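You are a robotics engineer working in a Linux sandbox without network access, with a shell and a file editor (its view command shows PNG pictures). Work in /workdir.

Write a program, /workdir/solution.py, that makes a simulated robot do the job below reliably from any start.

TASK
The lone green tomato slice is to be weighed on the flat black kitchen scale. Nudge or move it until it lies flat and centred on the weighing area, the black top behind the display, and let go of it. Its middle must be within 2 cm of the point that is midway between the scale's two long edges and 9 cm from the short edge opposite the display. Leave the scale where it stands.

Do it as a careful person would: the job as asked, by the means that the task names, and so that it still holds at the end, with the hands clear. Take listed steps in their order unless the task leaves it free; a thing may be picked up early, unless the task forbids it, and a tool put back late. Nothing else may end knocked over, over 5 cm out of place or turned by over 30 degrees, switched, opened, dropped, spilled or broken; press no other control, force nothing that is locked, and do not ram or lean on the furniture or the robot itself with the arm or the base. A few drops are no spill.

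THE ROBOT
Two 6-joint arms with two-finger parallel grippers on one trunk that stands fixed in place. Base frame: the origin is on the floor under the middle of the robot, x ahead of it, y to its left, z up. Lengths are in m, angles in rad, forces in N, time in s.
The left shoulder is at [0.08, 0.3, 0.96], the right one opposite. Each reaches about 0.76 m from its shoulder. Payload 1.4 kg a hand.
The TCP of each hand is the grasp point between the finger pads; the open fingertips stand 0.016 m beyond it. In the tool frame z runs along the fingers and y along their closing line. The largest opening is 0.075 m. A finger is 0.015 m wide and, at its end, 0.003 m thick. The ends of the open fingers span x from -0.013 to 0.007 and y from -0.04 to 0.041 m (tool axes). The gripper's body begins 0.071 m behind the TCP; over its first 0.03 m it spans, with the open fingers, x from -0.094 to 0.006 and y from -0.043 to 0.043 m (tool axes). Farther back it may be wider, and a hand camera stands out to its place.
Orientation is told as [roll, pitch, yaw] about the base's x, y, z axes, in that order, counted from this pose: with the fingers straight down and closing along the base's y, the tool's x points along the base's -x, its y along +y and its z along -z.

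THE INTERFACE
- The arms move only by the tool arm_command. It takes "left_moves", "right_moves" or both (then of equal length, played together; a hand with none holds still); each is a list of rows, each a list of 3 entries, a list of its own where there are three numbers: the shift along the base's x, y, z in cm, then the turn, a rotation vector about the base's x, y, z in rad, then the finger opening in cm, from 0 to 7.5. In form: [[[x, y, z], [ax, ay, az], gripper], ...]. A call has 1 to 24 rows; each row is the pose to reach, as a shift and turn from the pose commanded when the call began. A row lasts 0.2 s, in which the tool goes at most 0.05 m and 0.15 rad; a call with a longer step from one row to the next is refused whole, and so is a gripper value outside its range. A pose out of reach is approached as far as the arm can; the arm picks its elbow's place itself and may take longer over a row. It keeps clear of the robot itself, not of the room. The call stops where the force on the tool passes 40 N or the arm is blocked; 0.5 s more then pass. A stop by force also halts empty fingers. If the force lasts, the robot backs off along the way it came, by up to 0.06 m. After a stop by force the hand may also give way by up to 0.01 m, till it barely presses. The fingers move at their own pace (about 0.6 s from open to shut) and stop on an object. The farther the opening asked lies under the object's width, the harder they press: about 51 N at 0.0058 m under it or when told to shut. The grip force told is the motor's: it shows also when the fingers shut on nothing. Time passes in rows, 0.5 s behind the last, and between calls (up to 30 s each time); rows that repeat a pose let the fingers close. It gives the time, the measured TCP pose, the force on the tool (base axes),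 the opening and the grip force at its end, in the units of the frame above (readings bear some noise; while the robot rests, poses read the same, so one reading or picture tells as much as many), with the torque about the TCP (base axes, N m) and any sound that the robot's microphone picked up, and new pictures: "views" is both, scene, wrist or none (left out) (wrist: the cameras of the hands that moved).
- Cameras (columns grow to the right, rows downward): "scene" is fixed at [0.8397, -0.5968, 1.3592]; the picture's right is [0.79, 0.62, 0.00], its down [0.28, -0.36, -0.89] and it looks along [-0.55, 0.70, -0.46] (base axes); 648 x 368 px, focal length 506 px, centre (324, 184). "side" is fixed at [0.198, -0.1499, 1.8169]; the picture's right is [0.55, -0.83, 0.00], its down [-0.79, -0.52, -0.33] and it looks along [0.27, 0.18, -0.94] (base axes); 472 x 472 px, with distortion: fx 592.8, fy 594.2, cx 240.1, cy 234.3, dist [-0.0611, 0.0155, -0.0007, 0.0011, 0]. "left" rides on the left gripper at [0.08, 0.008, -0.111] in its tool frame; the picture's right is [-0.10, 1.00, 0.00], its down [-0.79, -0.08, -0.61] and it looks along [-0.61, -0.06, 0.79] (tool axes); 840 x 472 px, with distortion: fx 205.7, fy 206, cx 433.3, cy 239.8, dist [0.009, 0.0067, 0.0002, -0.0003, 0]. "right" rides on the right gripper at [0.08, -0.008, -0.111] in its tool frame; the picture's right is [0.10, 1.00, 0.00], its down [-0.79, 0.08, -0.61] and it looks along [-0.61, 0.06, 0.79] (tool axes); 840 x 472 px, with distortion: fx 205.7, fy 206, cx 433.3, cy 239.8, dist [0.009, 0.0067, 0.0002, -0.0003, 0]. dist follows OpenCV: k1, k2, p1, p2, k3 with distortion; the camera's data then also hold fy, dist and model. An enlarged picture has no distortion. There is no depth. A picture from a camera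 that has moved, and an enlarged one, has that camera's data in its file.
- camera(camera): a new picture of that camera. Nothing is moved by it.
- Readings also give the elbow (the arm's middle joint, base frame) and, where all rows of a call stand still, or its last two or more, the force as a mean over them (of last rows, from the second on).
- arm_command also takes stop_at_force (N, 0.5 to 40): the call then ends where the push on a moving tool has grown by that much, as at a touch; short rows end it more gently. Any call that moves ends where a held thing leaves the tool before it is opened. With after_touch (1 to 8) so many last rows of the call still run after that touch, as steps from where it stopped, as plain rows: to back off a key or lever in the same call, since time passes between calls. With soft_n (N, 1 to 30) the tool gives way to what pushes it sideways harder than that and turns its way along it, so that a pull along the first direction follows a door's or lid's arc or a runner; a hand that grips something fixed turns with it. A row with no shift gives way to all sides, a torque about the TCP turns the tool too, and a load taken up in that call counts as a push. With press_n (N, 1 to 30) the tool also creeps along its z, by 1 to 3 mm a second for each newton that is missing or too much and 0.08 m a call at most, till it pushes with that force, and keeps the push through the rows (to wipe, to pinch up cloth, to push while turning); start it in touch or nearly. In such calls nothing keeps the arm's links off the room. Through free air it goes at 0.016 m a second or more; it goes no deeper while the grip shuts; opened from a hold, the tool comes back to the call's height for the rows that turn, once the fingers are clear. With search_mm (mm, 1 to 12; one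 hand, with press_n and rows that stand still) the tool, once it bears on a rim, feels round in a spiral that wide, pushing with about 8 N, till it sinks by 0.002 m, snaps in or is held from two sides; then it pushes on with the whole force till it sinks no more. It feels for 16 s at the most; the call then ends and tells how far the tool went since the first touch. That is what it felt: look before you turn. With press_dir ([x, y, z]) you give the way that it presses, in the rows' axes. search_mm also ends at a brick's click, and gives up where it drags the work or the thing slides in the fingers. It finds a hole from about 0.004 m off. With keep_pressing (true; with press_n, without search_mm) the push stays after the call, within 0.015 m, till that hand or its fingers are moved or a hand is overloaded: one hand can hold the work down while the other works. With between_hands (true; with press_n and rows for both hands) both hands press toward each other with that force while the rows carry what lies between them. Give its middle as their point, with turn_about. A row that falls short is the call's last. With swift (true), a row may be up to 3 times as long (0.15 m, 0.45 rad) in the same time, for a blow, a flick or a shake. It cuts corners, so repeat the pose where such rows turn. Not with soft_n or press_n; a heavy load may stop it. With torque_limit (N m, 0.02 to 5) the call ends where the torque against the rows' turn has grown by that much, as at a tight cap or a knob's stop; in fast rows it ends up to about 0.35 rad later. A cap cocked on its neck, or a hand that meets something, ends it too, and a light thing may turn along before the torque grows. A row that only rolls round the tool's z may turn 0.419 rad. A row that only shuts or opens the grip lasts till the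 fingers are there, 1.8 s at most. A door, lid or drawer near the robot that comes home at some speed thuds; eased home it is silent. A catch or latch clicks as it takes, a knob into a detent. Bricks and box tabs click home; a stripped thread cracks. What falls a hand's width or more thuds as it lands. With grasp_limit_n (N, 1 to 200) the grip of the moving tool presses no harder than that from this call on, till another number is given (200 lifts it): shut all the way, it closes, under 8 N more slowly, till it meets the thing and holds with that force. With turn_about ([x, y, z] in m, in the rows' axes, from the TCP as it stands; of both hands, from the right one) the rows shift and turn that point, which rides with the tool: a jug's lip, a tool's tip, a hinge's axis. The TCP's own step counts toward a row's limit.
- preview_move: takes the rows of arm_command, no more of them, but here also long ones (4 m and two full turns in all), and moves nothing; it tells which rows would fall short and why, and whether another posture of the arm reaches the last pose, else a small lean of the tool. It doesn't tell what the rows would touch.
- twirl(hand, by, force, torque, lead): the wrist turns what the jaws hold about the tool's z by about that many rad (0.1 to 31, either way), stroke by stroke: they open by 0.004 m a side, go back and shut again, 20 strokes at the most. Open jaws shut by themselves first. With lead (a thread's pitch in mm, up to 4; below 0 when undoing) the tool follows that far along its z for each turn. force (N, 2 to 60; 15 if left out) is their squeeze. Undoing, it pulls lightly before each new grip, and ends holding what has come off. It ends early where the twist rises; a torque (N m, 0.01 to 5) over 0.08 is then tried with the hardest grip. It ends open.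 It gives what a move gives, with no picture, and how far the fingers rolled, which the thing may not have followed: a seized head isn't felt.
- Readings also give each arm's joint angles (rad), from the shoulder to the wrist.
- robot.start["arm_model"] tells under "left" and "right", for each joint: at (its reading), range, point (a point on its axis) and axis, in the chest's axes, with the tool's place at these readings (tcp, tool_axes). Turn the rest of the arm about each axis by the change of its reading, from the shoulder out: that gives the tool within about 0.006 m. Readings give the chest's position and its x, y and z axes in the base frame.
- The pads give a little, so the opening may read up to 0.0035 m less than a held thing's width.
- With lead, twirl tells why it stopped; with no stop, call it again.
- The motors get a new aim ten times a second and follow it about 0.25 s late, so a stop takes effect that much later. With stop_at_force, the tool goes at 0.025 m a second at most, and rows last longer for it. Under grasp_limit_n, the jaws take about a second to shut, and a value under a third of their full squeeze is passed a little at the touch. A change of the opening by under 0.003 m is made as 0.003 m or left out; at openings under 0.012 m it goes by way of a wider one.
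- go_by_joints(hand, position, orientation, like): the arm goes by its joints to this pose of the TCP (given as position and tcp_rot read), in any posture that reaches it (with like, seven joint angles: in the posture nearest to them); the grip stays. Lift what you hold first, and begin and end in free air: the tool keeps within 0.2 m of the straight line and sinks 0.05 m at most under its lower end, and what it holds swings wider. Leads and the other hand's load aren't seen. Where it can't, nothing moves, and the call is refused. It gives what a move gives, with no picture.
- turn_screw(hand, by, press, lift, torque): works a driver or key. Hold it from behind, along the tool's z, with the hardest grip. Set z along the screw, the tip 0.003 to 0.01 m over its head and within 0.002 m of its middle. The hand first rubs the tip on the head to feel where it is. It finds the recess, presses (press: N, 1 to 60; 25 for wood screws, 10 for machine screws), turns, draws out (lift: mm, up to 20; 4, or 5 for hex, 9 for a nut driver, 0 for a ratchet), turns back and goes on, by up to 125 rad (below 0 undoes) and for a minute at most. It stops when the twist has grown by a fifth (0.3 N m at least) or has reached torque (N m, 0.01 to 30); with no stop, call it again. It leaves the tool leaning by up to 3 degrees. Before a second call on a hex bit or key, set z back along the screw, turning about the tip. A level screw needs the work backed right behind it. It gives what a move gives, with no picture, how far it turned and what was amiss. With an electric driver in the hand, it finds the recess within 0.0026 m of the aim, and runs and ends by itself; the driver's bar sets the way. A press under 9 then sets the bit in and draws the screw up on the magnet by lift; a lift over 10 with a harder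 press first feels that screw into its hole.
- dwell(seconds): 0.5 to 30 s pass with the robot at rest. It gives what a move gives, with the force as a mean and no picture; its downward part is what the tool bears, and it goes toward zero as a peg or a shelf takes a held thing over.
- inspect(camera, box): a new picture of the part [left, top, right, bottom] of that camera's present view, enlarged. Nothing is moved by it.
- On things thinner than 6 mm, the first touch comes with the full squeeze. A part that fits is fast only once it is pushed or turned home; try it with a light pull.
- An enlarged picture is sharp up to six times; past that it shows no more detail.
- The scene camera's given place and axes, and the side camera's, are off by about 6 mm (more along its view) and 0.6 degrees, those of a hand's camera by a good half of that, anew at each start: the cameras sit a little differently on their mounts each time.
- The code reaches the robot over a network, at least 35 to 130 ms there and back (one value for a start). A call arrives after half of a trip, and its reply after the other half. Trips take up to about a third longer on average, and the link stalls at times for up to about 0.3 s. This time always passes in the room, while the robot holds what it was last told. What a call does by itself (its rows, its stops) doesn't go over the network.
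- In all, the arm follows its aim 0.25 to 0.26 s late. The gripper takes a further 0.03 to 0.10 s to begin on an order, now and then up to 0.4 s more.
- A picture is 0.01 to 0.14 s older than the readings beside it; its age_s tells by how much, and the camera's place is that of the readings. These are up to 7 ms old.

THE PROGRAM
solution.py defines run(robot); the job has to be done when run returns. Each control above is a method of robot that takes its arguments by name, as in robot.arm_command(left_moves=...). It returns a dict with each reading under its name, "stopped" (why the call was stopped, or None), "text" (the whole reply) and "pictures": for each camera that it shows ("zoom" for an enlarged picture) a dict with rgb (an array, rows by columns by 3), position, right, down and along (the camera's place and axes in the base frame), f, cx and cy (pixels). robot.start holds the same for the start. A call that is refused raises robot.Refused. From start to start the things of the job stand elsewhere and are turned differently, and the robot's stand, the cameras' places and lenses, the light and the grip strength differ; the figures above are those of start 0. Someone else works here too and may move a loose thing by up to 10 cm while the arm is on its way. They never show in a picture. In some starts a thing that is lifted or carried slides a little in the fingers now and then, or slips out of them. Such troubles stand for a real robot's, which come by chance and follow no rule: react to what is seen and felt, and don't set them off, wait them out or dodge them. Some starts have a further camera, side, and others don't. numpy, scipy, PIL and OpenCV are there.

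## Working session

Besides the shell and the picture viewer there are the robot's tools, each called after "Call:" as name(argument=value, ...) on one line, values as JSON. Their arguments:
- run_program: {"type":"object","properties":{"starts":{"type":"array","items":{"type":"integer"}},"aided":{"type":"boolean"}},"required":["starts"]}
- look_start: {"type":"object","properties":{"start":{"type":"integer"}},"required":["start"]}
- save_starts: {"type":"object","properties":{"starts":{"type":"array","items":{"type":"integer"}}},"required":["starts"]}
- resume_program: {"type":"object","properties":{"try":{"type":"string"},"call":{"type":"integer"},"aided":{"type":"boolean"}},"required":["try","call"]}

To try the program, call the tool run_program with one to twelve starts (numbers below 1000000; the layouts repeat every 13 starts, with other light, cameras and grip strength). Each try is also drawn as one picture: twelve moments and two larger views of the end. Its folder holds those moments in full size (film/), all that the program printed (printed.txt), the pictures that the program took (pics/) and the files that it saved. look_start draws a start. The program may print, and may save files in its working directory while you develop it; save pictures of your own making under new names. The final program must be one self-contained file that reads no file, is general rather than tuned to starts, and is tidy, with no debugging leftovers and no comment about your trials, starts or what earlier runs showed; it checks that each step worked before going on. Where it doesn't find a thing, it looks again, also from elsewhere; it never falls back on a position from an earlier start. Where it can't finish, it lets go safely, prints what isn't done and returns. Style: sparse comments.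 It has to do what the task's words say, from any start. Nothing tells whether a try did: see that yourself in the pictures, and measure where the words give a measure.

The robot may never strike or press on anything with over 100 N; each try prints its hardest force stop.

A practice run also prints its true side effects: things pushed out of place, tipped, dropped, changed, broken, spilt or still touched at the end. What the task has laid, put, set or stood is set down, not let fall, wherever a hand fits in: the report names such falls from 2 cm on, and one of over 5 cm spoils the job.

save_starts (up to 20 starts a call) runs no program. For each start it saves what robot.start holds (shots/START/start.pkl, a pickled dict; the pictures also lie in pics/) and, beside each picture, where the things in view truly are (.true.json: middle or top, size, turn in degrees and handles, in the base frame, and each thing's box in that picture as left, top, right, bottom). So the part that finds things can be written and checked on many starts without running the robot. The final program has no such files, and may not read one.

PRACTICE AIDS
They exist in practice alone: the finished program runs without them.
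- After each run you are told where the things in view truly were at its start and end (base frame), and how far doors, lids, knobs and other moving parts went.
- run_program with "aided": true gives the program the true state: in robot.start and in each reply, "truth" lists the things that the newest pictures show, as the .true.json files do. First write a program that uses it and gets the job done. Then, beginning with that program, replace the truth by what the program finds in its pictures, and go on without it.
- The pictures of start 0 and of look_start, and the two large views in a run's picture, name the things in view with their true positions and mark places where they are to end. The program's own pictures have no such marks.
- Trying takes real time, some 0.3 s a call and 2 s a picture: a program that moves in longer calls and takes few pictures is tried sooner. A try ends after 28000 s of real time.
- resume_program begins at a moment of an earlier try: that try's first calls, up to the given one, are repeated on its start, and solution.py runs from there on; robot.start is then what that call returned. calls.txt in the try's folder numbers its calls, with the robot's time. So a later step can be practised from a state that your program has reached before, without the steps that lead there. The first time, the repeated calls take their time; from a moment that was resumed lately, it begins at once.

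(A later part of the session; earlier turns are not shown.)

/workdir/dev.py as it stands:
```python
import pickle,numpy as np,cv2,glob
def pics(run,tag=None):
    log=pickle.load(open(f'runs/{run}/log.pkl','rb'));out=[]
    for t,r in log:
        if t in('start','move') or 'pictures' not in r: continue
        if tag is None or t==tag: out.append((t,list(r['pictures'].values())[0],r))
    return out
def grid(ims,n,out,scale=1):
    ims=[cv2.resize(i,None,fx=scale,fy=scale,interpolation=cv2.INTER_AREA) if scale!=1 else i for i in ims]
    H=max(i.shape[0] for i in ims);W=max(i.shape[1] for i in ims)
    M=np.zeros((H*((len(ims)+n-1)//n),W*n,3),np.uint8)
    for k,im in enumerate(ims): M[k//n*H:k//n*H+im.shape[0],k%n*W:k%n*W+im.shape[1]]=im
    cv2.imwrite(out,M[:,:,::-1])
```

View /workdir/tmp/m1.png

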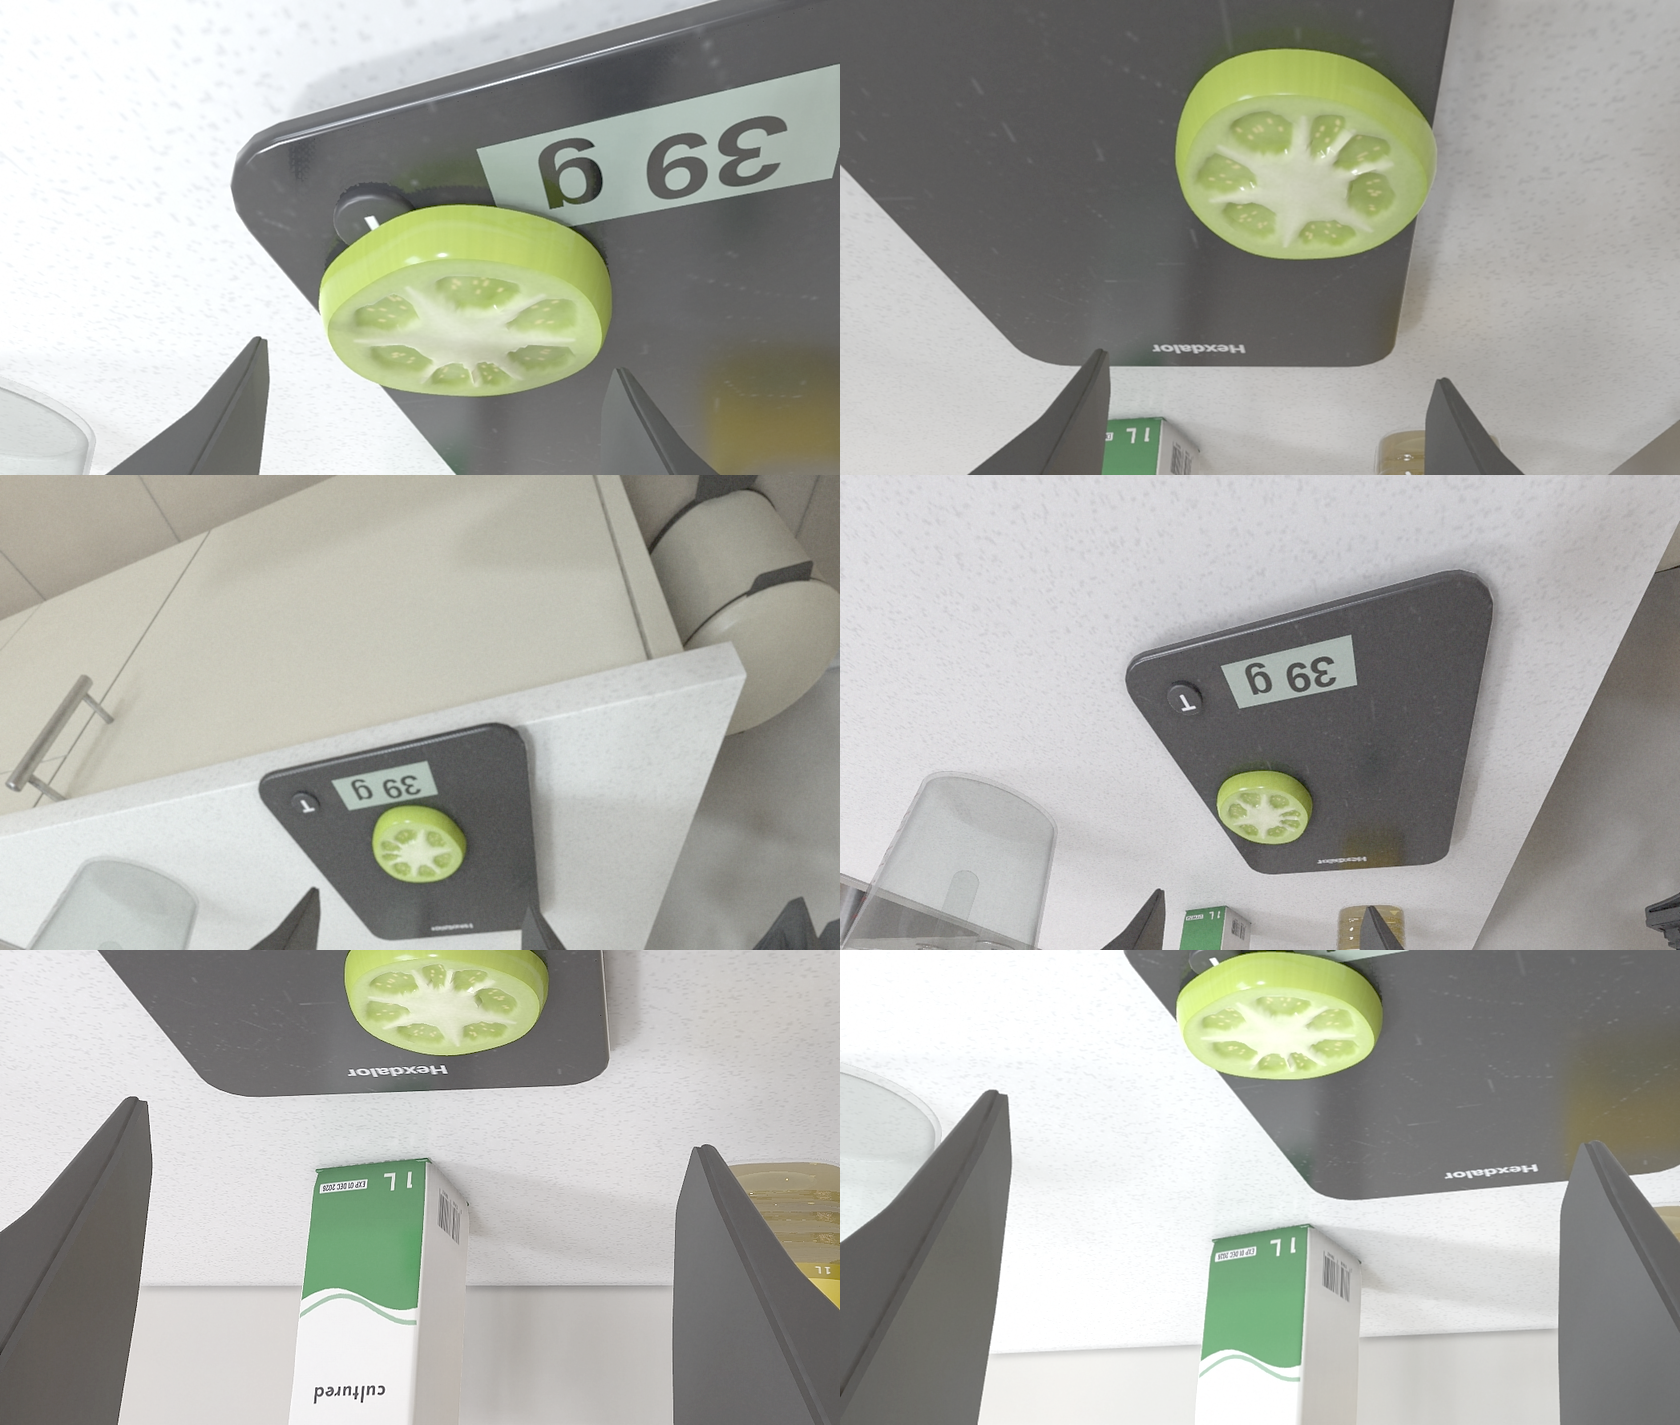

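```bash
cd /workdir; cat > vis.py <<'E'
import cv2
import numpy as np
from scipy.ndimage import gaussian_filter1d
from scipy.spatial.transform import Rotation

UP = np.array([0.0, 0.0, 1.0])
FINGERS_DOWN = np.diag([-1.0, 1.0, -1.0])

# Scale frame: origin in the middle of the top, x away from the display, z up.
SCALE_HALF = np.array([0.110, 0.085])
SCALE_CORNER = 0.016
SCALE_PLATE = 0.008
SCALE_HEIGHT = 0.018
DISPLAY = (-0.100, -0.074, -0.030, 0.030)
TARE_BUTTON = np.array([-0.086, -0.055, 0.0])
GOAL = np.array([SCALE_HALF[0] - 0.09, 0.0, 0.0])

SLICE_THICKNESS = 0.011
SLICE_RINGS = ((-0.0055, 0.0325), (0.0, 0.0335), (0.0055, 0.0320))


def turn(vector):
    return Rotation.from_rotvec(vector).as_matrix()


def turn_between(start, end):
    return Rotation.from_matrix(end @ start.T).as_rotvec()


def unit(v):
    return v / (np.linalg.norm(v, axis=-1, keepdims=True) + 1e-12)


class Pose:
    def __init__(self, position, axes):
        self.p = np.asarray(position, float)
        self.R = np.asarray(axes, float)

    def to_base(self, points):
        return np.asarray(points) @ self.R.T + self.p

    def from_base(self, points):
        return (np.asarray(points) - self.p) @ self.R

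    def nudged(self, step):
        """Shifted by step[:3] and turned by step[3:], both in its own axes."""
        return Pose(self.to_base(step[:3]), self.R @ turn(step[3:]))


class View:
    """A picture together with its camera."""

    def __init__(self, picture, shift=0.0):
        self.rgb = np.asarray(picture["rgb"], np.float32)
        self.size = np.array(self.rgb.shape[1::-1])
        axes = np.array([picture[k] for k in ("right", "down", "along")], float).T
        self.pose = Pose(np.asarray(picture["position"]) + shift, axes)
        self.f = np.array([picture["f"], picture.get("fy") or picture["f"]], float)
        self.centre = np.array([picture["cx"], picture["cy"]]) - 0.5
        dist = picture.get("dist")
        self.dist = np.zeros(5) if dist is None else np.asarray(dist, float)
        self.hidden = np.zeros(self.rgb.shape[:2], np.uint8)
        self.balance()

    def balance(self):
        smooth = cv2.GaussianBlur(self.rgb, (0, 0), 0.8)
        pixels = smooth[::3, ::3].reshape(-1, 3)
        top = pixels.max(1)
        pale = pixels[(pixels.min(1) > 0.7 * top) & (top < 250)]
        if len(pale) > 200:
            white = np.median(pale[pale[:, 1] >= np.percentile(pale[:, 1], 75)], 0)
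            smooth = smooth * (white.mean() / white).astype(np.float32)
        self.grey = smooth.mean(2)
        self.chroma = smooth[..., 1] - smooth[..., 2]
        hue, saturation, value = cv2.split(cv2.cvtColor(smooth, cv2.COLOR_RGB2HSV))
        self.lime = (hue > 60) & (hue < 105) & (saturation > 0.25) & (value > 55)

    def depth(self, points):
        return self.pose.from_base(points)[..., 2]

    def project(self, points):
        c = self.pose.from_base(points)
        xy = c[..., :2] / np.maximum(c[..., 2:], 1e-3)
        r2 = np.minimum((xy ** 2).sum(-1, keepdims=True), 9.0)
        return xy * (1 + self.dist[0] * r2 + self.dist[1] * r2 ** 2) * self.f + self.centre

    def ray(self, pixel):
        seen = xy = (np.asarray(pixel, float) - self.centre) / self.f
        for _ in range(8):
            r2 = (xy ** 2).sum()
            xy = seen / (1 + self.dist[0] * r2 + self.dist[1] * r2 ** 2)
        return unit(self.pose.R @ np.append(xy, 1.0))

    def shows(self, points, margin=3):
        uv = self.project(points)
        inside = (uv > margin).all(-1) & (uv < self.size - 1 - margin).all(-1)
        inside &= self.depth(points) > 0.01
        return inside & (sample(self.hidden, uv) == 0)


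def sample(image, uv):
    flat = np.asarray(uv, np.float32).reshape(-1, uv.shape[-2], 2)
    values = cv2.remap(image, flat, None, cv2.INTER_LINEAR, borderMode=cv2.BORDER_REPLICATE)
    return values.reshape(uv.shape[:-1])


def find_edges(image, uv, normals, reach):
    """Offset along each normal of the steepest rise within reach, and the rise's height."""
    span = np.ceil(reach.max()) + 4
    t = np.arange(-span, span + 0.25, 0.5)
    profile = sample(image, uv[:, None] + t[:, None] * normals[:, None])
    slope = gaussian_filter1d(profile, 1.5, axis=1, order=1)
    fade = np.clip(1 - 0.5 * (t / reach[:, None]) ** 2, 0, 1) * (np.abs(t) <= reach[:, None])
    k = np.clip((slope * fade).argmax(1), 6, len(t) - 7)
    rows = np.arange(len(uv))
    a, b, c = slope[rows, k - 1], slope[rows, k], slope[rows, k + 1]
    fine = np.clip(0.5 * (a - c) / np.minimum(a - 2 * b + c, -1e-6), -1, 1)
    return t[k] + 0.5 * fine, profile[rows, k + 6] - profile[rows, k - 6]


def fit_outline(view, image, pose, outline, spread, reaches, min_rise, prior=None):
    """Move pose until outline(pose) lies on the picture's edges.

    outline gives points of the thing and, beside each, one that lies to the brighter side.
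    Returns the pose, the share of the outline in view that matched, and the match count.
    """
    prior = prior or pose
    share, count = 0.0, 0
    for reach in reaches:
        points, beside = outline(pose)
        keep = view.shows(pose.to_base(points))
        if keep.sum() < 8:
            return pose, 0.0, 0
        points, beside = points[keep], beside[keep]
        uv = view.project(pose.to_base(points))
        along = unit(view.project(pose.to_base(points + beside[:, 0])) - uv)
        normals = along[:, ::-1] * [1, -1]
        bright = view.project(pose.to_base(points + beside[:, 1])) - uv
        normals *= np.sign((normals * bright).sum(1, keepdims=True))
        pixel = view.depth(pose.to_base(points)) / view.f[0]
        offset, rise = find_edges(image, uv, normals, np.clip(reach / pixel, 2.0, 60.0))
        edges = uv + offset[:, None] * normals
        strong = rise > max(min_rise, 0.25 * np.percentile(rise, 80))

        def misses(trial):
            return ((view.project(trial.to_base(points)) - edges) * normals).sum(1) * pixel

        tolerance = np.maximum(0.3 * reach, 0.7 * pixel)
        for _ in range(4):
            miss = misses(pose)
            slopes = np.array([misses(pose.nudged(d)) - miss for d in 1e-5 * np.eye(6)]).T / 1e-5
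            weight = strong / (1 + (miss / tolerance) ** 2) / 0.002 ** 2
            drift = np.r_[pose.p - prior.p, turn_between(prior.R, pose.R)].reshape(2, 3) @ pose.R
            stiffness = np.diag(1 / np.square(spread))
            normal_matrix = slopes.T @ (weight[:, None] * slopes) + stiffness
            gradient = slopes.T @ (weight * miss) + stiffness @ drift.ravel()
            pose = pose.nudged(-np.linalg.solve(normal_matrix, gradient))
        matched = strong & (np.abs(misses(pose)) < np.maximum(0.0015, 1.2 * pixel))
        share, count = matched.mean(), int(matched.sum())
    return pose, share, count


def rounded_rectangle(half, radius, step):
    """Points round it, with their outward normals."""
    points, normals = [], []
    corners = np.array([[1, 1], [-1, 1], [-1, -1], [1, -1]]) * (half - radius)
    for k, corner in enumerate(corners):
        for angle in np.pi / 2 * (k + np.array([0.25, 0.5, 0.75]))[:3 * (radius > 0)]:
            normals.append([np.cos(angle), np.sin(angle)])
            points.append(corner + radius * np.array(normals[-1]))
        side = corners[(k + 1) % 4] - corner
        n = int(np.linalg.norm(side) / step)
        for t in (np.arange(n) + 0.5) / n:
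            normals.append([np.cos(np.pi / 2 * (k + 1)), np.sin(np.pi / 2 * (k + 1))])
            points.append(corner + t * side + radius * np.array(normals[-1]))
    return np.pad(points, ((0, 0), (0, 1))), np.pad(normals, ((0, 0), (0, 1)))


def with_sides(points, brighter):
    return points, 1e-4 * np.stack([np.cross(UP, brighter), brighter], 1)


def scale_outline(view, with_display=True):
    rim, outward = rounded_rectangle(SCALE_HALF, SCALE_CORNER, 0.005)
    x0, x1, y0, y1 = DISPLAY
    window, away = rounded_rectangle(np.array([x1 - x0, y1 - y0]) / 2, 0.0, 0.005)
    window = window + [(x0 + x1) / 2, (y0 + y1) / 2, 0]

    def outline(pose):
        facing = ((pose.from_base(view.pose.p) - rim) * outward).sum(1) > 0
        points = rim - SCALE_PLATE * facing[:, None] * UP
        if not with_display:
            return with_sides(points, outward)
        return with_sides(np.vstack([points, window]), np.vstack([outward, -away]))
    return outline


def slice_body(count=72):
    angles = np.linspace(0, 2 * np.pi, count, endpoint=False)
    return np.vstack([np.c_[r * np.cos(angles), r * np.sin(angles), np.full(count, z)]
                      for z, r in SLICE_RINGS])


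def slice_outline(view):
    body = slice_body()

    def outline(pose):
        uv = view.project(pose.to_base(body)).astype(np.float32)
        hull = body[cv2.convexHull(uv, returnPoints=False).ravel()]
        along = unit(np.roll(hull, 1, 0) - np.roll(hull, -1, 0))
        return hull, 1e-4 * np.stack([along, -unit(hull)], 1)
    return outline


def slice_candidates(view, level=np.eye(3)):
    """Poses of the lime-green patches, each at the distance where it has the slice's width."""
    mask = view.lime.astype(np.uint8) & (view.hidden == 0)
    mask = cv2.morphologyEx(mask, cv2.MORPH_CLOSE, np.ones((3, 3), np.uint8))
    contours, _ = cv2.findContours(mask, cv2.RETR_EXTERNAL, cv2.CHAIN_APPROX_NONE)
    found = []
    for contour in sorted(contours, key=cv2.contourArea, reverse=True)[:12]:
        if cv2.contourArea(contour) < 25:
            break
        rays = np.array([view.ray(p) for p in cv2.convexHull(contour)[:, 0]])
        cosines = rays @ rays.T
        i, j = np.unravel_index(cosines.argmin(), cosines.shape)
        distance = SLICE_RINGS[1][1] / np.sin(np.arccos(cosines[i, j]) / 2 + 0.5 / view.f[0])
        middle = view.ray(cv2.minAreaRect(contour)[0])
        found.append(Pose(view.pose.p + distance * middle, level))
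    return found


def fit_slice(view, guess, spread=(0.1, 0.1, 0.1), tilt=1e-3, prior=None):
    return fit_outline(view, view.chroma, guess, slice_outline(view), (*spread, tilt, tilt, 1e-3),
                       (0.010, 0.005, 0.003, 0.002), 12, prior)


def hide_slice(view, pose):
    uv = view.project(pose.to_base(1.08 * slice_body(24)))
    mask = np.zeros_like(view.hidden)
    cv2.fillConvexPoly(mask, cv2.convexHull(np.round(uv).astype(np.int32)), 255)
    view.hidden |= cv2.dilate(mask, np.ones((7, 7), np.uint8))
E
cat > t4.py <<'E'
from dev import *
from vis import *
import vis,sys
np.set_printoptions(linewidth=200,suppress=True,precision=2)
def truth(run):
    s=pickle.load(open(f'runs/{run}/log.pkl','rb'))[0][1]
    T={t['name']:t for t in s['truth']}
    sc=T['kitchen scale'];a=np.radians(sc['yaw']+90)
    return Pose(np.array(sc['centre'])+[0,0,0.009],turn(a*UP)),np.array(T['green tomato slice']['centre'])
def draw(v,items):
    im=(255*(v.rgb/255)**0.7).astype(np.uint8).copy()
    for pose,ol,col in items:
        P=pose.to_base(ol(pose)[0]);uv=v.project(P);k=v.shows(P)
        for p in uv[k]: cv2.circle(im,tuple(np.round(p*16).astype(int)),16,col,-1,cv2.LINE_AA,4)
    return im
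if __name__=='__main__':
  ims=[]
  for i in [0,1,3,4,5,6,7,9,10,11,12]:
    run=f'007_start{i}';S,sl=truth(run)
    for tag in('far_zoom','over_zoom'):
        v=View(pics(run,tag)[0][1])
        c=min(slice_candidates(v),key=lambda p:np.linalg.norm(p.p-sl))
        ps,sh,n=fit_slice(v,c)
        S0=Pose(S.p+ps.p-sl,S.R)
        hide_slice(v,ps)
        P,sh2,n2=fit_outline(v,v.grey,S0,scale_outline(v,False),(.05,.05,.05,.1,.1,.2),(0.02,0.015,0.01,0.005,0.003,0.002),15)
        v.hidden[:]=0
        ps,sh,n=fit_slice(v,Pose(ps.p,P.R))
        print(i,tag,'slice',round(sh,2),n,'scale',round(sh2,2),n2,'dp',(P.p-S.p)*1e3,'rot',np.degrees(turn_between(S.R,P.R)),'slice in scale err',(P.from_base(ps.p)-S.from_base(sl))*1e3)
        if tag=='over_zoom': ims.append(draw(v,[(P,scale_outline(v),(255,0,0)),(ps,slice_outline(v),(0,0,255))]))
  grid(ims[:6],2,'tmp/m1.png')
E
python3 t4.py
```

```text
0 far_zoom slice 0.93 71 scale 0.88 123 dp [10.46 10.23  4.65] rot [ 0.98 -1.03  0.35] slice in scale err [-9.97  3.85  6.6 ]
0 over_zoom slice 0.86 65 scale 0.98 137 dp [7.41 8.32 3.73] rot [ 1.09 -1.08  0.39] slice in scale err [-6.29  2.67  4.95]
1 far_zoom slice 0.92 70 scale 0.94 120 dp [ 6.25 13.59 17.64] rot [ 1.37 -2.1  -0.11] slice in scale err [-8.61  1.23  3.83]
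1 over_zoom slice 0.84 64 scale 0.95 122 dp [ 4.49 11.34 14.17] rot [ 1.56 -2.2  -0.11] slice in scale err [-7.62  0.99  3.94]
3 far_zoom slice 0.86 65 scale 0.97 126 dp [11.45  7.11 -7.63] rot [ 0.96  1.62 -1.78] slice in scale err [-5.84  0.47  2.86]
3 over_zoom slice 0.86 65 scale 0.98 129 dp [11.05  7.23 -5.96] rot [ 1.13  1.4  -1.71] slice in scale err [-4.27  0.2   2.18]
4 far_zoom slice 0.86 65 scale 0.92 111 dp [12.34  6.72 15.29] rot [-2.48 -4.56  3.88] slice in scale err [-11.09   3.44   7.52]
4 over_zoom slice 0.82 62 scale 1.0 108 dp [12.29  4.01 10.71] rot [-2.71 -4.41  3.87] slice in scale err [-10.97   2.55   7.41]
5 far_zoom slice 1.0 76 scale 0.99 128 dp [ 8.21 19.27 19.29] rot [ 1.27 -3.85  2.22] slice in scale err [-14.49   0.71  10.02]
5 over_zoom slice 1.0 76 scale 1.0 117 dp [ 8.24 16.53 14.17] rot [ 1.05 -3.69  2.25] slice in scale err [-12.49  -0.01   8.81]
6 far_zoom slice 1.0 76 scale 0.85 97 dp [  4.46 -11.03  -7.85] rot [ 0.76  2.18 -4.15] slice in scale err [-11.58   2.77   8.58]
6 over_zoom slice 0.93 71 scale 0.94 80 dp [ 5.35 -2.04 -6.23] rot [-1.01  3.06 -5.74] slice in scale err [-18.8    2.82  10.96]
7 far_zoom slice 0.89 68 scale 0.98 137 dp [  5.84  -9.49 -11.92] rot [-4.99  1.6  -1.4 ] slice in scale err [-10.51  -0.18   5.79]
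7 over_zoom slice 0.86 65 scale 0.84 118 dp [ 7.79 -6.04 -8.77] rot [-4.64  1.35 -1.4 ] slice in scale err [-8.9   0.43  5.58]
9 far_zoom slice 0.93 71 scale 0.86 120 dp [-8.98 15.32 18.33] rot [ 0.6   0.92 -1.58] slice in scale err [-4.92 -5.39  1.47]
9 over_zoom slice 0.91 69 scale 0.86 120 dp [21.26 18.93 31.37] rot [ 3.93 -3.6  -1.01] slice in scale err [-9.59  2.53  6.18]
10 far_zoom slice 0.99 75 scale 0.97 127 dp [ 5.41 25.95 18.63] rot [ 4.45 -1.55 -1.58] slice in scale err [-9.26  0.56  6.16]
10 over_zoom slice 0.88 67 scale 0.99 132 dp [ 1.53 24.07 12.61] rot [ 4.77 -1.7  -1.49] slice in scale err [-5.55  0.25  4.47]
11 far_zoom slice 0.86 65 scale 0.84 118 dp [ 9.25  3.19 -7.37] rot [ 0.64  0.73 -1.1 ] slice in scale err [-10.91   2.37   7.57]
11 over_zoom slice 0.84 64 scale 0.91 128 dp [ 6.57  0.92 -6.65] rot [ 0.37  0.79 -1.33] slice in scale err [-8.67  1.15  6.22]
12 far_zoom slice 1.0 76 scale 0.92 115 dp [12.6  18.34 13.75] rot [ 1.14 -1.98  0.39] slice in scale err [-14.94   2.29   8.46]
12 over_zoom slice 0.92 70 scale 0.96 122 dp [10.   17.08 11.2 ] rot [ 1.12 -2.1   0.36] slice in scale err [-11.99   1.65   7.55]
```

View /workdir/tmp/m1.png

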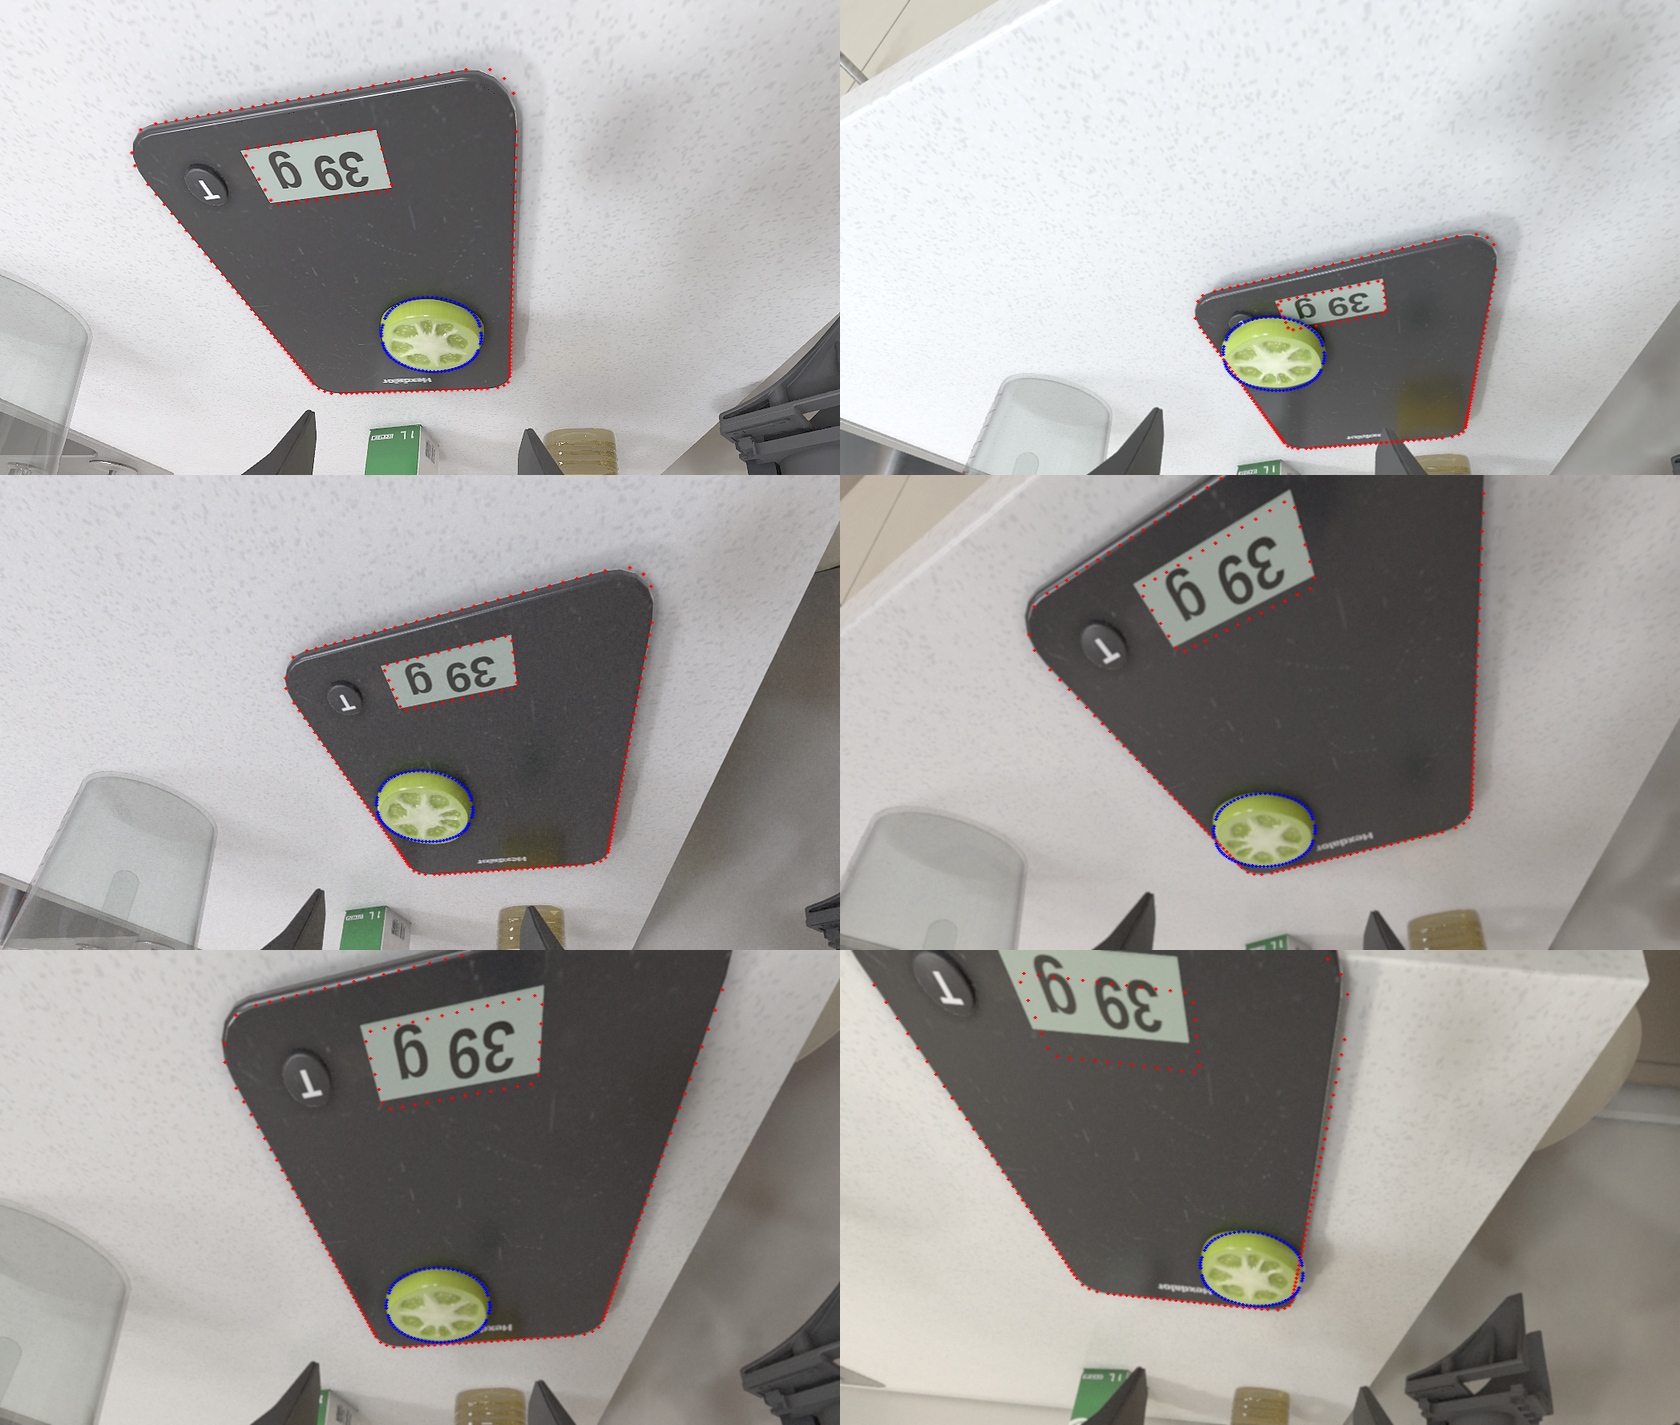

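```bash
cd /workdir && ls && cat vis.py && cat kin.py && cat dev.py && cat t4.py
```

```text
cat.py
dev.py
kin.py
mont.py
pics
runs
shots
solution.py
start0
summ.py
t1.py
t2.py
t3.py
t4.py
tmp
vis.py
import cv2
import numpy as np
from scipy.ndimage import gaussian_filter1d
from scipy.spatial.transform import Rotation

UP = np.array([0.0, 0.0, 1.0])
FINGERS_DOWN = np.diag([-1.0, 1.0, -1.0])

# Scale frame: origin in the middle of the top, x away from the display, z up.
SCALE_HALF = np.array([0.110, 0.085])
SCALE_CORNER = 0.016
SCALE_PLATE = 0.008
SCALE_HEIGHT = 0.018
DISPLAY = (-0.100, -0.074, -0.030, 0.030)
TARE_BUTTON = np.array([-0.086, -0.055, 0.0])
GOAL = np.array([SCALE_HALF[0] - 0.09, 0.0, 0.0])

SLICE_THICKNESS = 0.011
SLICE_RINGS = ((-0.0055, 0.0325), (0.0, 0.0335), (0.0055, 0.0320))


def turn(vector):
    return Rotation.from_rotvec(vector).as_matrix()


def turn_between(start, end):
    return Rotation.from_matrix(end @ start.T).as_rotvec()


def unit(v):
    return v / (np.linalg.norm(v, axis=-1, keepdims=True) + 1e-12)


class Pose:
    def __init__(self, position, axes):
        self.p = np.asarray(position, float)
        self.R = np.asarray(axes, float)

    def to_base(self, points):
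        return np.asarray(points) @ self.R.T + self.p

    def from_base(self, points):
        return (np.asarray(points) - self.p) @ self.R

    def nudged(self, step):
        """Shifted by step[:3] and turned by step[3:], both in its own axes."""
        return Pose(self.to_base(step[:3]), self.R @ turn(step[3:]))


class View:
    """A picture together with its camera."""

    def __init__(self, picture, shift=0.0):
        self.rgb = np.asarray(picture["rgb"], np.float32)
        self.size = np.array(self.rgb.shape[1::-1])
        axes = np.array([picture[k] for k in ("right", "down", "along")], float).T
        self.pose = Pose(np.asarray(picture["position"]) + shift, axes)
        self.f = np.array([picture["f"], picture.get("fy") or picture["f"]], float)
        self.centre = np.array([picture["cx"], picture["cy"]]) - 0.5
        dist = picture.get("dist")
        self.dist = np.zeros(5) if dist is None else np.asarray(dist, float)
        self.hidden = np.zeros(self.rgb.shape[:2], np.uint8)
        self.balance()

    def balance(self):
        smooth = cv2.GaussianBlur(self.rgb, (0, 0), 0.8)
        pixels = smooth[::3, ::3].reshape(-1, 3)
        top = pixels.max(1)
        pale = pixels[(pixels.min(1) > 0.7 * top) & (top < 250)]
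        if len(pale) > 200:
            white = np.median(pale[pale[:, 1] >= np.percentile(pale[:, 1], 75)], 0)
            smooth = smooth * (white.mean() / white).astype(np.float32)
        self.grey = smooth.mean(2)
        self.chroma = smooth[..., 1] - smooth[..., 2]
        hue, saturation, value = cv2.split(cv2.cvtColor(smooth, cv2.COLOR_RGB2HSV))
        self.lime = (hue > 60) & (hue < 105) & (saturation > 0.25) & (value > 55)

    def depth(self, points):
        return self.pose.from_base(points)[..., 2]

    def project(self, points):
        c = self.pose.from_base(points)
        xy = c[..., :2] / np.maximum(c[..., 2:], 1e-3)
        r2 = np.minimum((xy ** 2).sum(-1, keepdims=True), 9.0)
        return xy * (1 + self.dist[0] * r2 + self.dist[1] * r2 ** 2) * self.f + self.centre

    def ray(self, pixel):
        seen = xy = (np.asarray(pixel, float) - self.centre) / self.f
        for _ in range(8):
            r2 = (xy ** 2).sum()
            xy = seen / (1 + self.dist[0] * r2 + self.dist[1] * r2 ** 2)
        return unit(self.pose.R @ np.append(xy, 1.0))

    def shows(self, points, margin=3):
        uv = self.project(points)
        inside = (uv > margin).all(-1) & (uv < self.size - 1 - margin).all(-1)
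        inside &= self.depth(points) > 0.01
        return inside & (sample(self.hidden, uv) == 0)


def sample(image, uv):
    flat = np.asarray(uv, np.float32).reshape(-1, uv.shape[-2], 2)
    values = cv2.remap(image, flat, None, cv2.INTER_LINEAR, borderMode=cv2.BORDER_REPLICATE)
    return values.reshape(uv.shape[:-1])


def find_edges(image, uv, normals, reach):
    """Offset along each normal of the steepest rise within reach, and the rise's height."""
    span = np.ceil(reach.max()) + 4
    t = np.arange(-span, span + 0.25, 0.5)
    profile = sample(image, uv[:, None] + t[:, None] * normals[:, None])
    slope = gaussian_filter1d(profile, 1.5, axis=1, order=1)
    fade = np.clip(1 - 0.5 * (t / reach[:, None]) ** 2, 0, 1) * (np.abs(t) <= reach[:, None])
    k = np.clip((slope * fade).argmax(1), 6, len(t) - 7)
    rows = np.arange(len(uv))
    a, b, c = slope[rows, k - 1], slope[rows, k], slope[rows, k + 1]
    fine = np.clip(0.5 * (a - c) / np.minimum(a - 2 * b + c, -1e-6), -1, 1)
    return t[k] + 0.5 * fine, profile[rows, k + 6] - profile[rows, k - 6]


def fit_outline(view, image, pose, outline, spread, reaches, min_rise, prior=None):
    """Move pose until outline(pose) lies on the picture's edges.

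    outline gives points of the thing and, beside each, one that lies to the brighter side.
    Returns the pose, the share of the outline in view that matched, and the match count.
    """
    prior = prior or pose
    share, count = 0.0, 0
    for reach in reaches:
        points, beside = outline(pose)
        keep = view.shows(pose.to_base(points))
        if keep.sum() < 8:
            return pose, 0.0, 0
        points, beside = points[keep], beside[keep]
        uv = view.project(pose.to_base(points))
        along = unit(view.project(pose.to_base(points + beside[:, 0])) - uv)
        normals = along[:, ::-1] * [1, -1]
        bright = view.project(pose.to_base(points + beside[:, 1])) - uv
        normals *= np.sign((normals * bright).sum(1, keepdims=True))
        pixel = view.depth(pose.to_base(points)) / view.f[0]
        offset, rise = find_edges(image, uv, normals, np.clip(reach / pixel, 2.0, 60.0))
        edges = uv + offset[:, None] * normals
        strong = rise > max(min_rise, 0.25 * np.percentile(rise, 80))

        def misses(trial):
            return ((view.project(trial.to_base(points)) - edges) * normals).sum(1) * pixel

        tolerance = np.maximum(0.3 * reach, 0.7 * pixel)
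        for _ in range(4):
            miss = misses(pose)
            slopes = np.array([misses(pose.nudged(d)) - miss for d in 1e-5 * np.eye(6)]).T / 1e-5
            weight = strong / (1 + (miss / tolerance) ** 2) / 0.002 ** 2
            drift = np.r_[pose.p - prior.p, turn_between(prior.R, pose.R)].reshape(2, 3) @ pose.R
            stiffness = np.diag(1 / np.square(spread))
            normal_matrix = slopes.T @ (weight[:, None] * slopes) + stiffness
            gradient = slopes.T @ (weight * miss) + stiffness @ drift.ravel()
            pose = pose.nudged(-np.linalg.solve(normal_matrix, gradient))
        matched = strong & (np.abs(misses(pose)) < np.maximum(0.0015, 1.2 * pixel))
        share, count = matched.mean(), int(matched.sum())
    return pose, share, count


def rounded_rectangle(half, radius, step):
    """Points round it, with their outward normals."""
    points, normals = [], []
    corners = np.array([[1, 1], [-1, 1], [-1, -1], [1, -1]]) * (half - radius)
    for k, corner in enumerate(corners):
        for angle in np.pi / 2 * (k + np.array([0.25, 0.5, 0.75]))[:3 * (radius > 0)]:
            normals.append([np.cos(angle), np.sin(angle)])
            points.append(corner + radius * np.array(normals[-1]))
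        side = corners[(k + 1) % 4] - corner
        n = int(np.linalg.norm(side) / step)
        for t in (np.arange(n) + 0.5) / n:
            normals.append([np.cos(np.pi / 2 * (k + 1)), np.sin(np.pi / 2 * (k + 1))])
            points.append(corner + t * side + radius * np.array(normals[-1]))
    return np.pad(points, ((0, 0), (0, 1))), np.pad(normals, ((0, 0), (0, 1)))


def with_sides(points, brighter):
    return points, 1e-4 * np.stack([np.cross(UP, brighter), brighter], 1)


def scale_outline(view, with_display=True):
    rim, outward = rounded_rectangle(SCALE_HALF, SCALE_CORNER, 0.005)
    x0, x1, y0, y1 = DISPLAY
    window, away = rounded_rectangle(np.array([x1 - x0, y1 - y0]) / 2, 0.0, 0.005)
    window = window + [(x0 + x1) / 2, (y0 + y1) / 2, 0]

    def outline(pose):
        facing = ((pose.from_base(view.pose.p) - rim) * outward).sum(1) > 0
        points = rim - SCALE_PLATE * facing[:, None] * UP
        if not with_display:
            return with_sides(points, outward)
        return with_sides(np.vstack([points, window]), np.vstack([outward, -away]))
    return outline


def slice_body(count=72):
    angles = np.linspace(0, 2 * np.pi, count, endpoint=False)
    return np.vstack([np.c_[r * np.cos(angles), r * np.sin(angles), np.full(count, z)]
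                      for z, r in SLICE_RINGS])


def slice_outline(view):
    body = slice_body()

    def outline(pose):
        uv = view.project(pose.to_base(body)).astype(np.float32)
        hull = body[cv2.convexHull(uv, returnPoints=False).ravel()]
        along = unit(np.roll(hull, 1, 0) - np.roll(hull, -1, 0))
        return hull, 1e-4 * np.stack([along, -unit(hull)], 1)
    return outline


def slice_candidates(view, level=np.eye(3)):
    """Poses of the lime-green patches, each at the distance where it has the slice's width."""
    mask = view.lime.astype(np.uint8) & (view.hidden == 0)
    mask = cv2.morphologyEx(mask, cv2.MORPH_CLOSE, np.ones((3, 3), np.uint8))
    contours, _ = cv2.findContours(mask, cv2.RETR_EXTERNAL, cv2.CHAIN_APPROX_NONE)
    found = []
    for contour in sorted(contours, key=cv2.contourArea, reverse=True)[:12]:
        if cv2.contourArea(contour) < 25:
            break
        rays = np.array([view.ray(p) for p in cv2.convexHull(contour)[:, 0]])
        cosines = rays @ rays.T
        i, j = np.unravel_index(cosines.argmin(), cosines.shape)
        distance = SLICE_RINGS[1][1] / np.sin(np.arccos(cosines[i, j]) / 2 + 0.5 / view.f[0])
        middle = view.ray(cv2.minAreaRect(contour)[0])
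        found.append(Pose(view.pose.p + distance * middle, level))
    return found


def fit_slice(view, guess, spread=(0.1, 0.1, 0.1), tilt=1e-3, prior=None):
    return fit_outline(view, view.chroma, guess, slice_outline(view), (*spread, tilt, tilt, 1e-3),
                       (0.010, 0.005, 0.003, 0.002), 12, prior)


def hide_slice(view, pose):
    uv = view.project(pose.to_base(1.08 * slice_body(24)))
    mask = np.zeros_like(view.hidden)
    cv2.fillConvexPoly(mask, cv2.convexHull(np.round(uv).astype(np.int32)), 255)
    view.hidden |= cv2.dilate(mask, np.ones((7, 7), np.uint8))
import numpy as np,pickle
from scipy.spatial.transform import Rotation as Rot
from scipy.optimize import least_squares
R0=np.diag([-1.,1,-1])
class Arm:
    def __init__(s,start,hand):
        m=start['arm_model'][hand]
        s.at=np.array(m['at']);s.rng=np.array(m['range']);s.pt=np.array(m['point']);s.ax=np.array(m['axis'])
        s.tcp=np.array(m['tcp']);s.axes=np.array(m['tool_axes']).T
        s.chest=np.array(start['chest position']);s.idx=[0,1,3,4,5,6]
    def fk(s,q,all=False):
        R=np.eye(3);t=np.zeros(3);P=[];A=[]
        for i in s.idx:
            a=s.ax[i]/np.linalg.norm(s.ax[i])
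            P.append(R@s.pt[i]+t+s.chest);A.append(R@a)
            Ri=Rot.from_rotvec(a*(q[i]-s.at[i])).as_matrix()
            t=t+R@(s.pt[i]-Ri@s.pt[i]);R=R@Ri
        if all: return R@s.tcp+t+s.chest,R@s.axes,np.array(P),np.array(A)
        return R@s.tcp+t+s.chest,R@s.axes
    def ik(s,p,R,q0=None):
        q=(s.at if q0 is None else q0).copy()
        for it in range(80):
            pp,RR,P,A=s.fk(q,True)
            e=np.r_[p-pp,0.2*Rot.from_matrix(R@RR.T).as_rotvec()]
            if np.linalg.norm(e)<2e-4: break
            J=np.vstack([np.cross(A,pp-P).T,0.2*A.T])
            d=J.T@np.linalg.solve(J@J.T+1e-4*np.eye(6),e)
            d*=min(1,0.3/np.abs(d).max())
            q[s.idx]+=d;q=np.clip(q,s.rng[:,0],s.rng[:,1])
        return q,np.linalg.norm(e)
def orient(yaw,pitch):
    return Rot.from_euler('z',yaw).as_matrix()@Rot.from_euler('y',-pitch).as_matrix()@R0
import pickle,numpy as np,cv2,glob
def pics(run,tag=None):
    log=pickle.load(open(f'runs/{run}/log.pkl','rb'));out=[]
    for t,r in log:
        if t in('start','move') or 'pictures' not in r: continue
        if tag is None or t==tag: out.append((t,list(r['pictures'].values())[0],r))
    return out
def grid(ims,n,out,scale=1):
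    ims=[cv2.resize(i,None,fx=scale,fy=scale,interpolation=cv2.INTER_AREA) if scale!=1 else i for i in ims]
    H=max(i.shape[0] for i in ims);W=max(i.shape[1] for i in ims)
    M=np.zeros((H*((len(ims)+n-1)//n),W*n,3),np.uint8)
    for k,im in enumerate(ims): M[k//n*H:k//n*H+im.shape[0],k%n*W:k%n*W+im.shape[1]]=im
    cv2.imwrite(out,M[:,:,::-1])
from dev import *
from vis import *
import vis,sys
np.set_printoptions(linewidth=200,suppress=True,precision=2)
def truth(run):
    s=pickle.load(open(f'runs/{run}/log.pkl','rb'))[0][1]
    T={t['name']:t for t in s['truth']}
    sc=T['kitchen scale'];a=np.radians(sc['yaw']+90)
    return Pose(np.array(sc['centre'])+[0,0,0.009],turn(a*UP)),np.array(T['green tomato slice']['centre'])
def draw(v,items):
    im=(255*(v.rgb/255)**0.7).astype(np.uint8).copy()
    for pose,ol,col in items:
        P=pose.to_base(ol(pose)[0]);uv=v.project(P);k=v.shows(P)
        for p in uv[k]: cv2.circle(im,tuple(np.round(p*16).astype(int)),16,col,-1,cv2.LINE_AA,4)
    return im
if __name__=='__main__':
  ims=[]
  for i in [0,1,3,4,5,6,7,9,10,11,12]:
    run=f'007_start{i}';S,sl=truth(run)
    for tag in('far_zoom','over_zoom'):
        v=View(pics(run,tag)[0][1])
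        c=min(slice_candidates(v),key=lambda p:np.linalg.norm(p.p-sl))
        ps,sh,n=fit_slice(v,c)
        S0=Pose(S.p+ps.p-sl,S.R)
        hide_slice(v,ps)
        P,sh2,n2=fit_outline(v,v.grey,S0,scale_outline(v,False),(.05,.05,.05,.1,.1,.2),(0.02,0.015,0.01,0.005,0.003,0.002),15)
        v.hidden[:]=0
        ps,sh,n=fit_slice(v,Pose(ps.p,P.R))
        print(i,tag,'slice',round(sh,2),n,'scale',round(sh2,2),n2,'dp',(P.p-S.p)*1e3,'rot',np.degrees(turn_between(S.R,P.R)),'slice in scale err',(P.from_base(ps.p)-S.from_base(sl))*1e3)
        if tag=='over_zoom': ims.append(draw(v,[(P,scale_outline(v),(255,0,0)),(ps,slice_outline(v),(0,0,255))]))
  grid(ims[:6],2,'tmp/m1.png')
```

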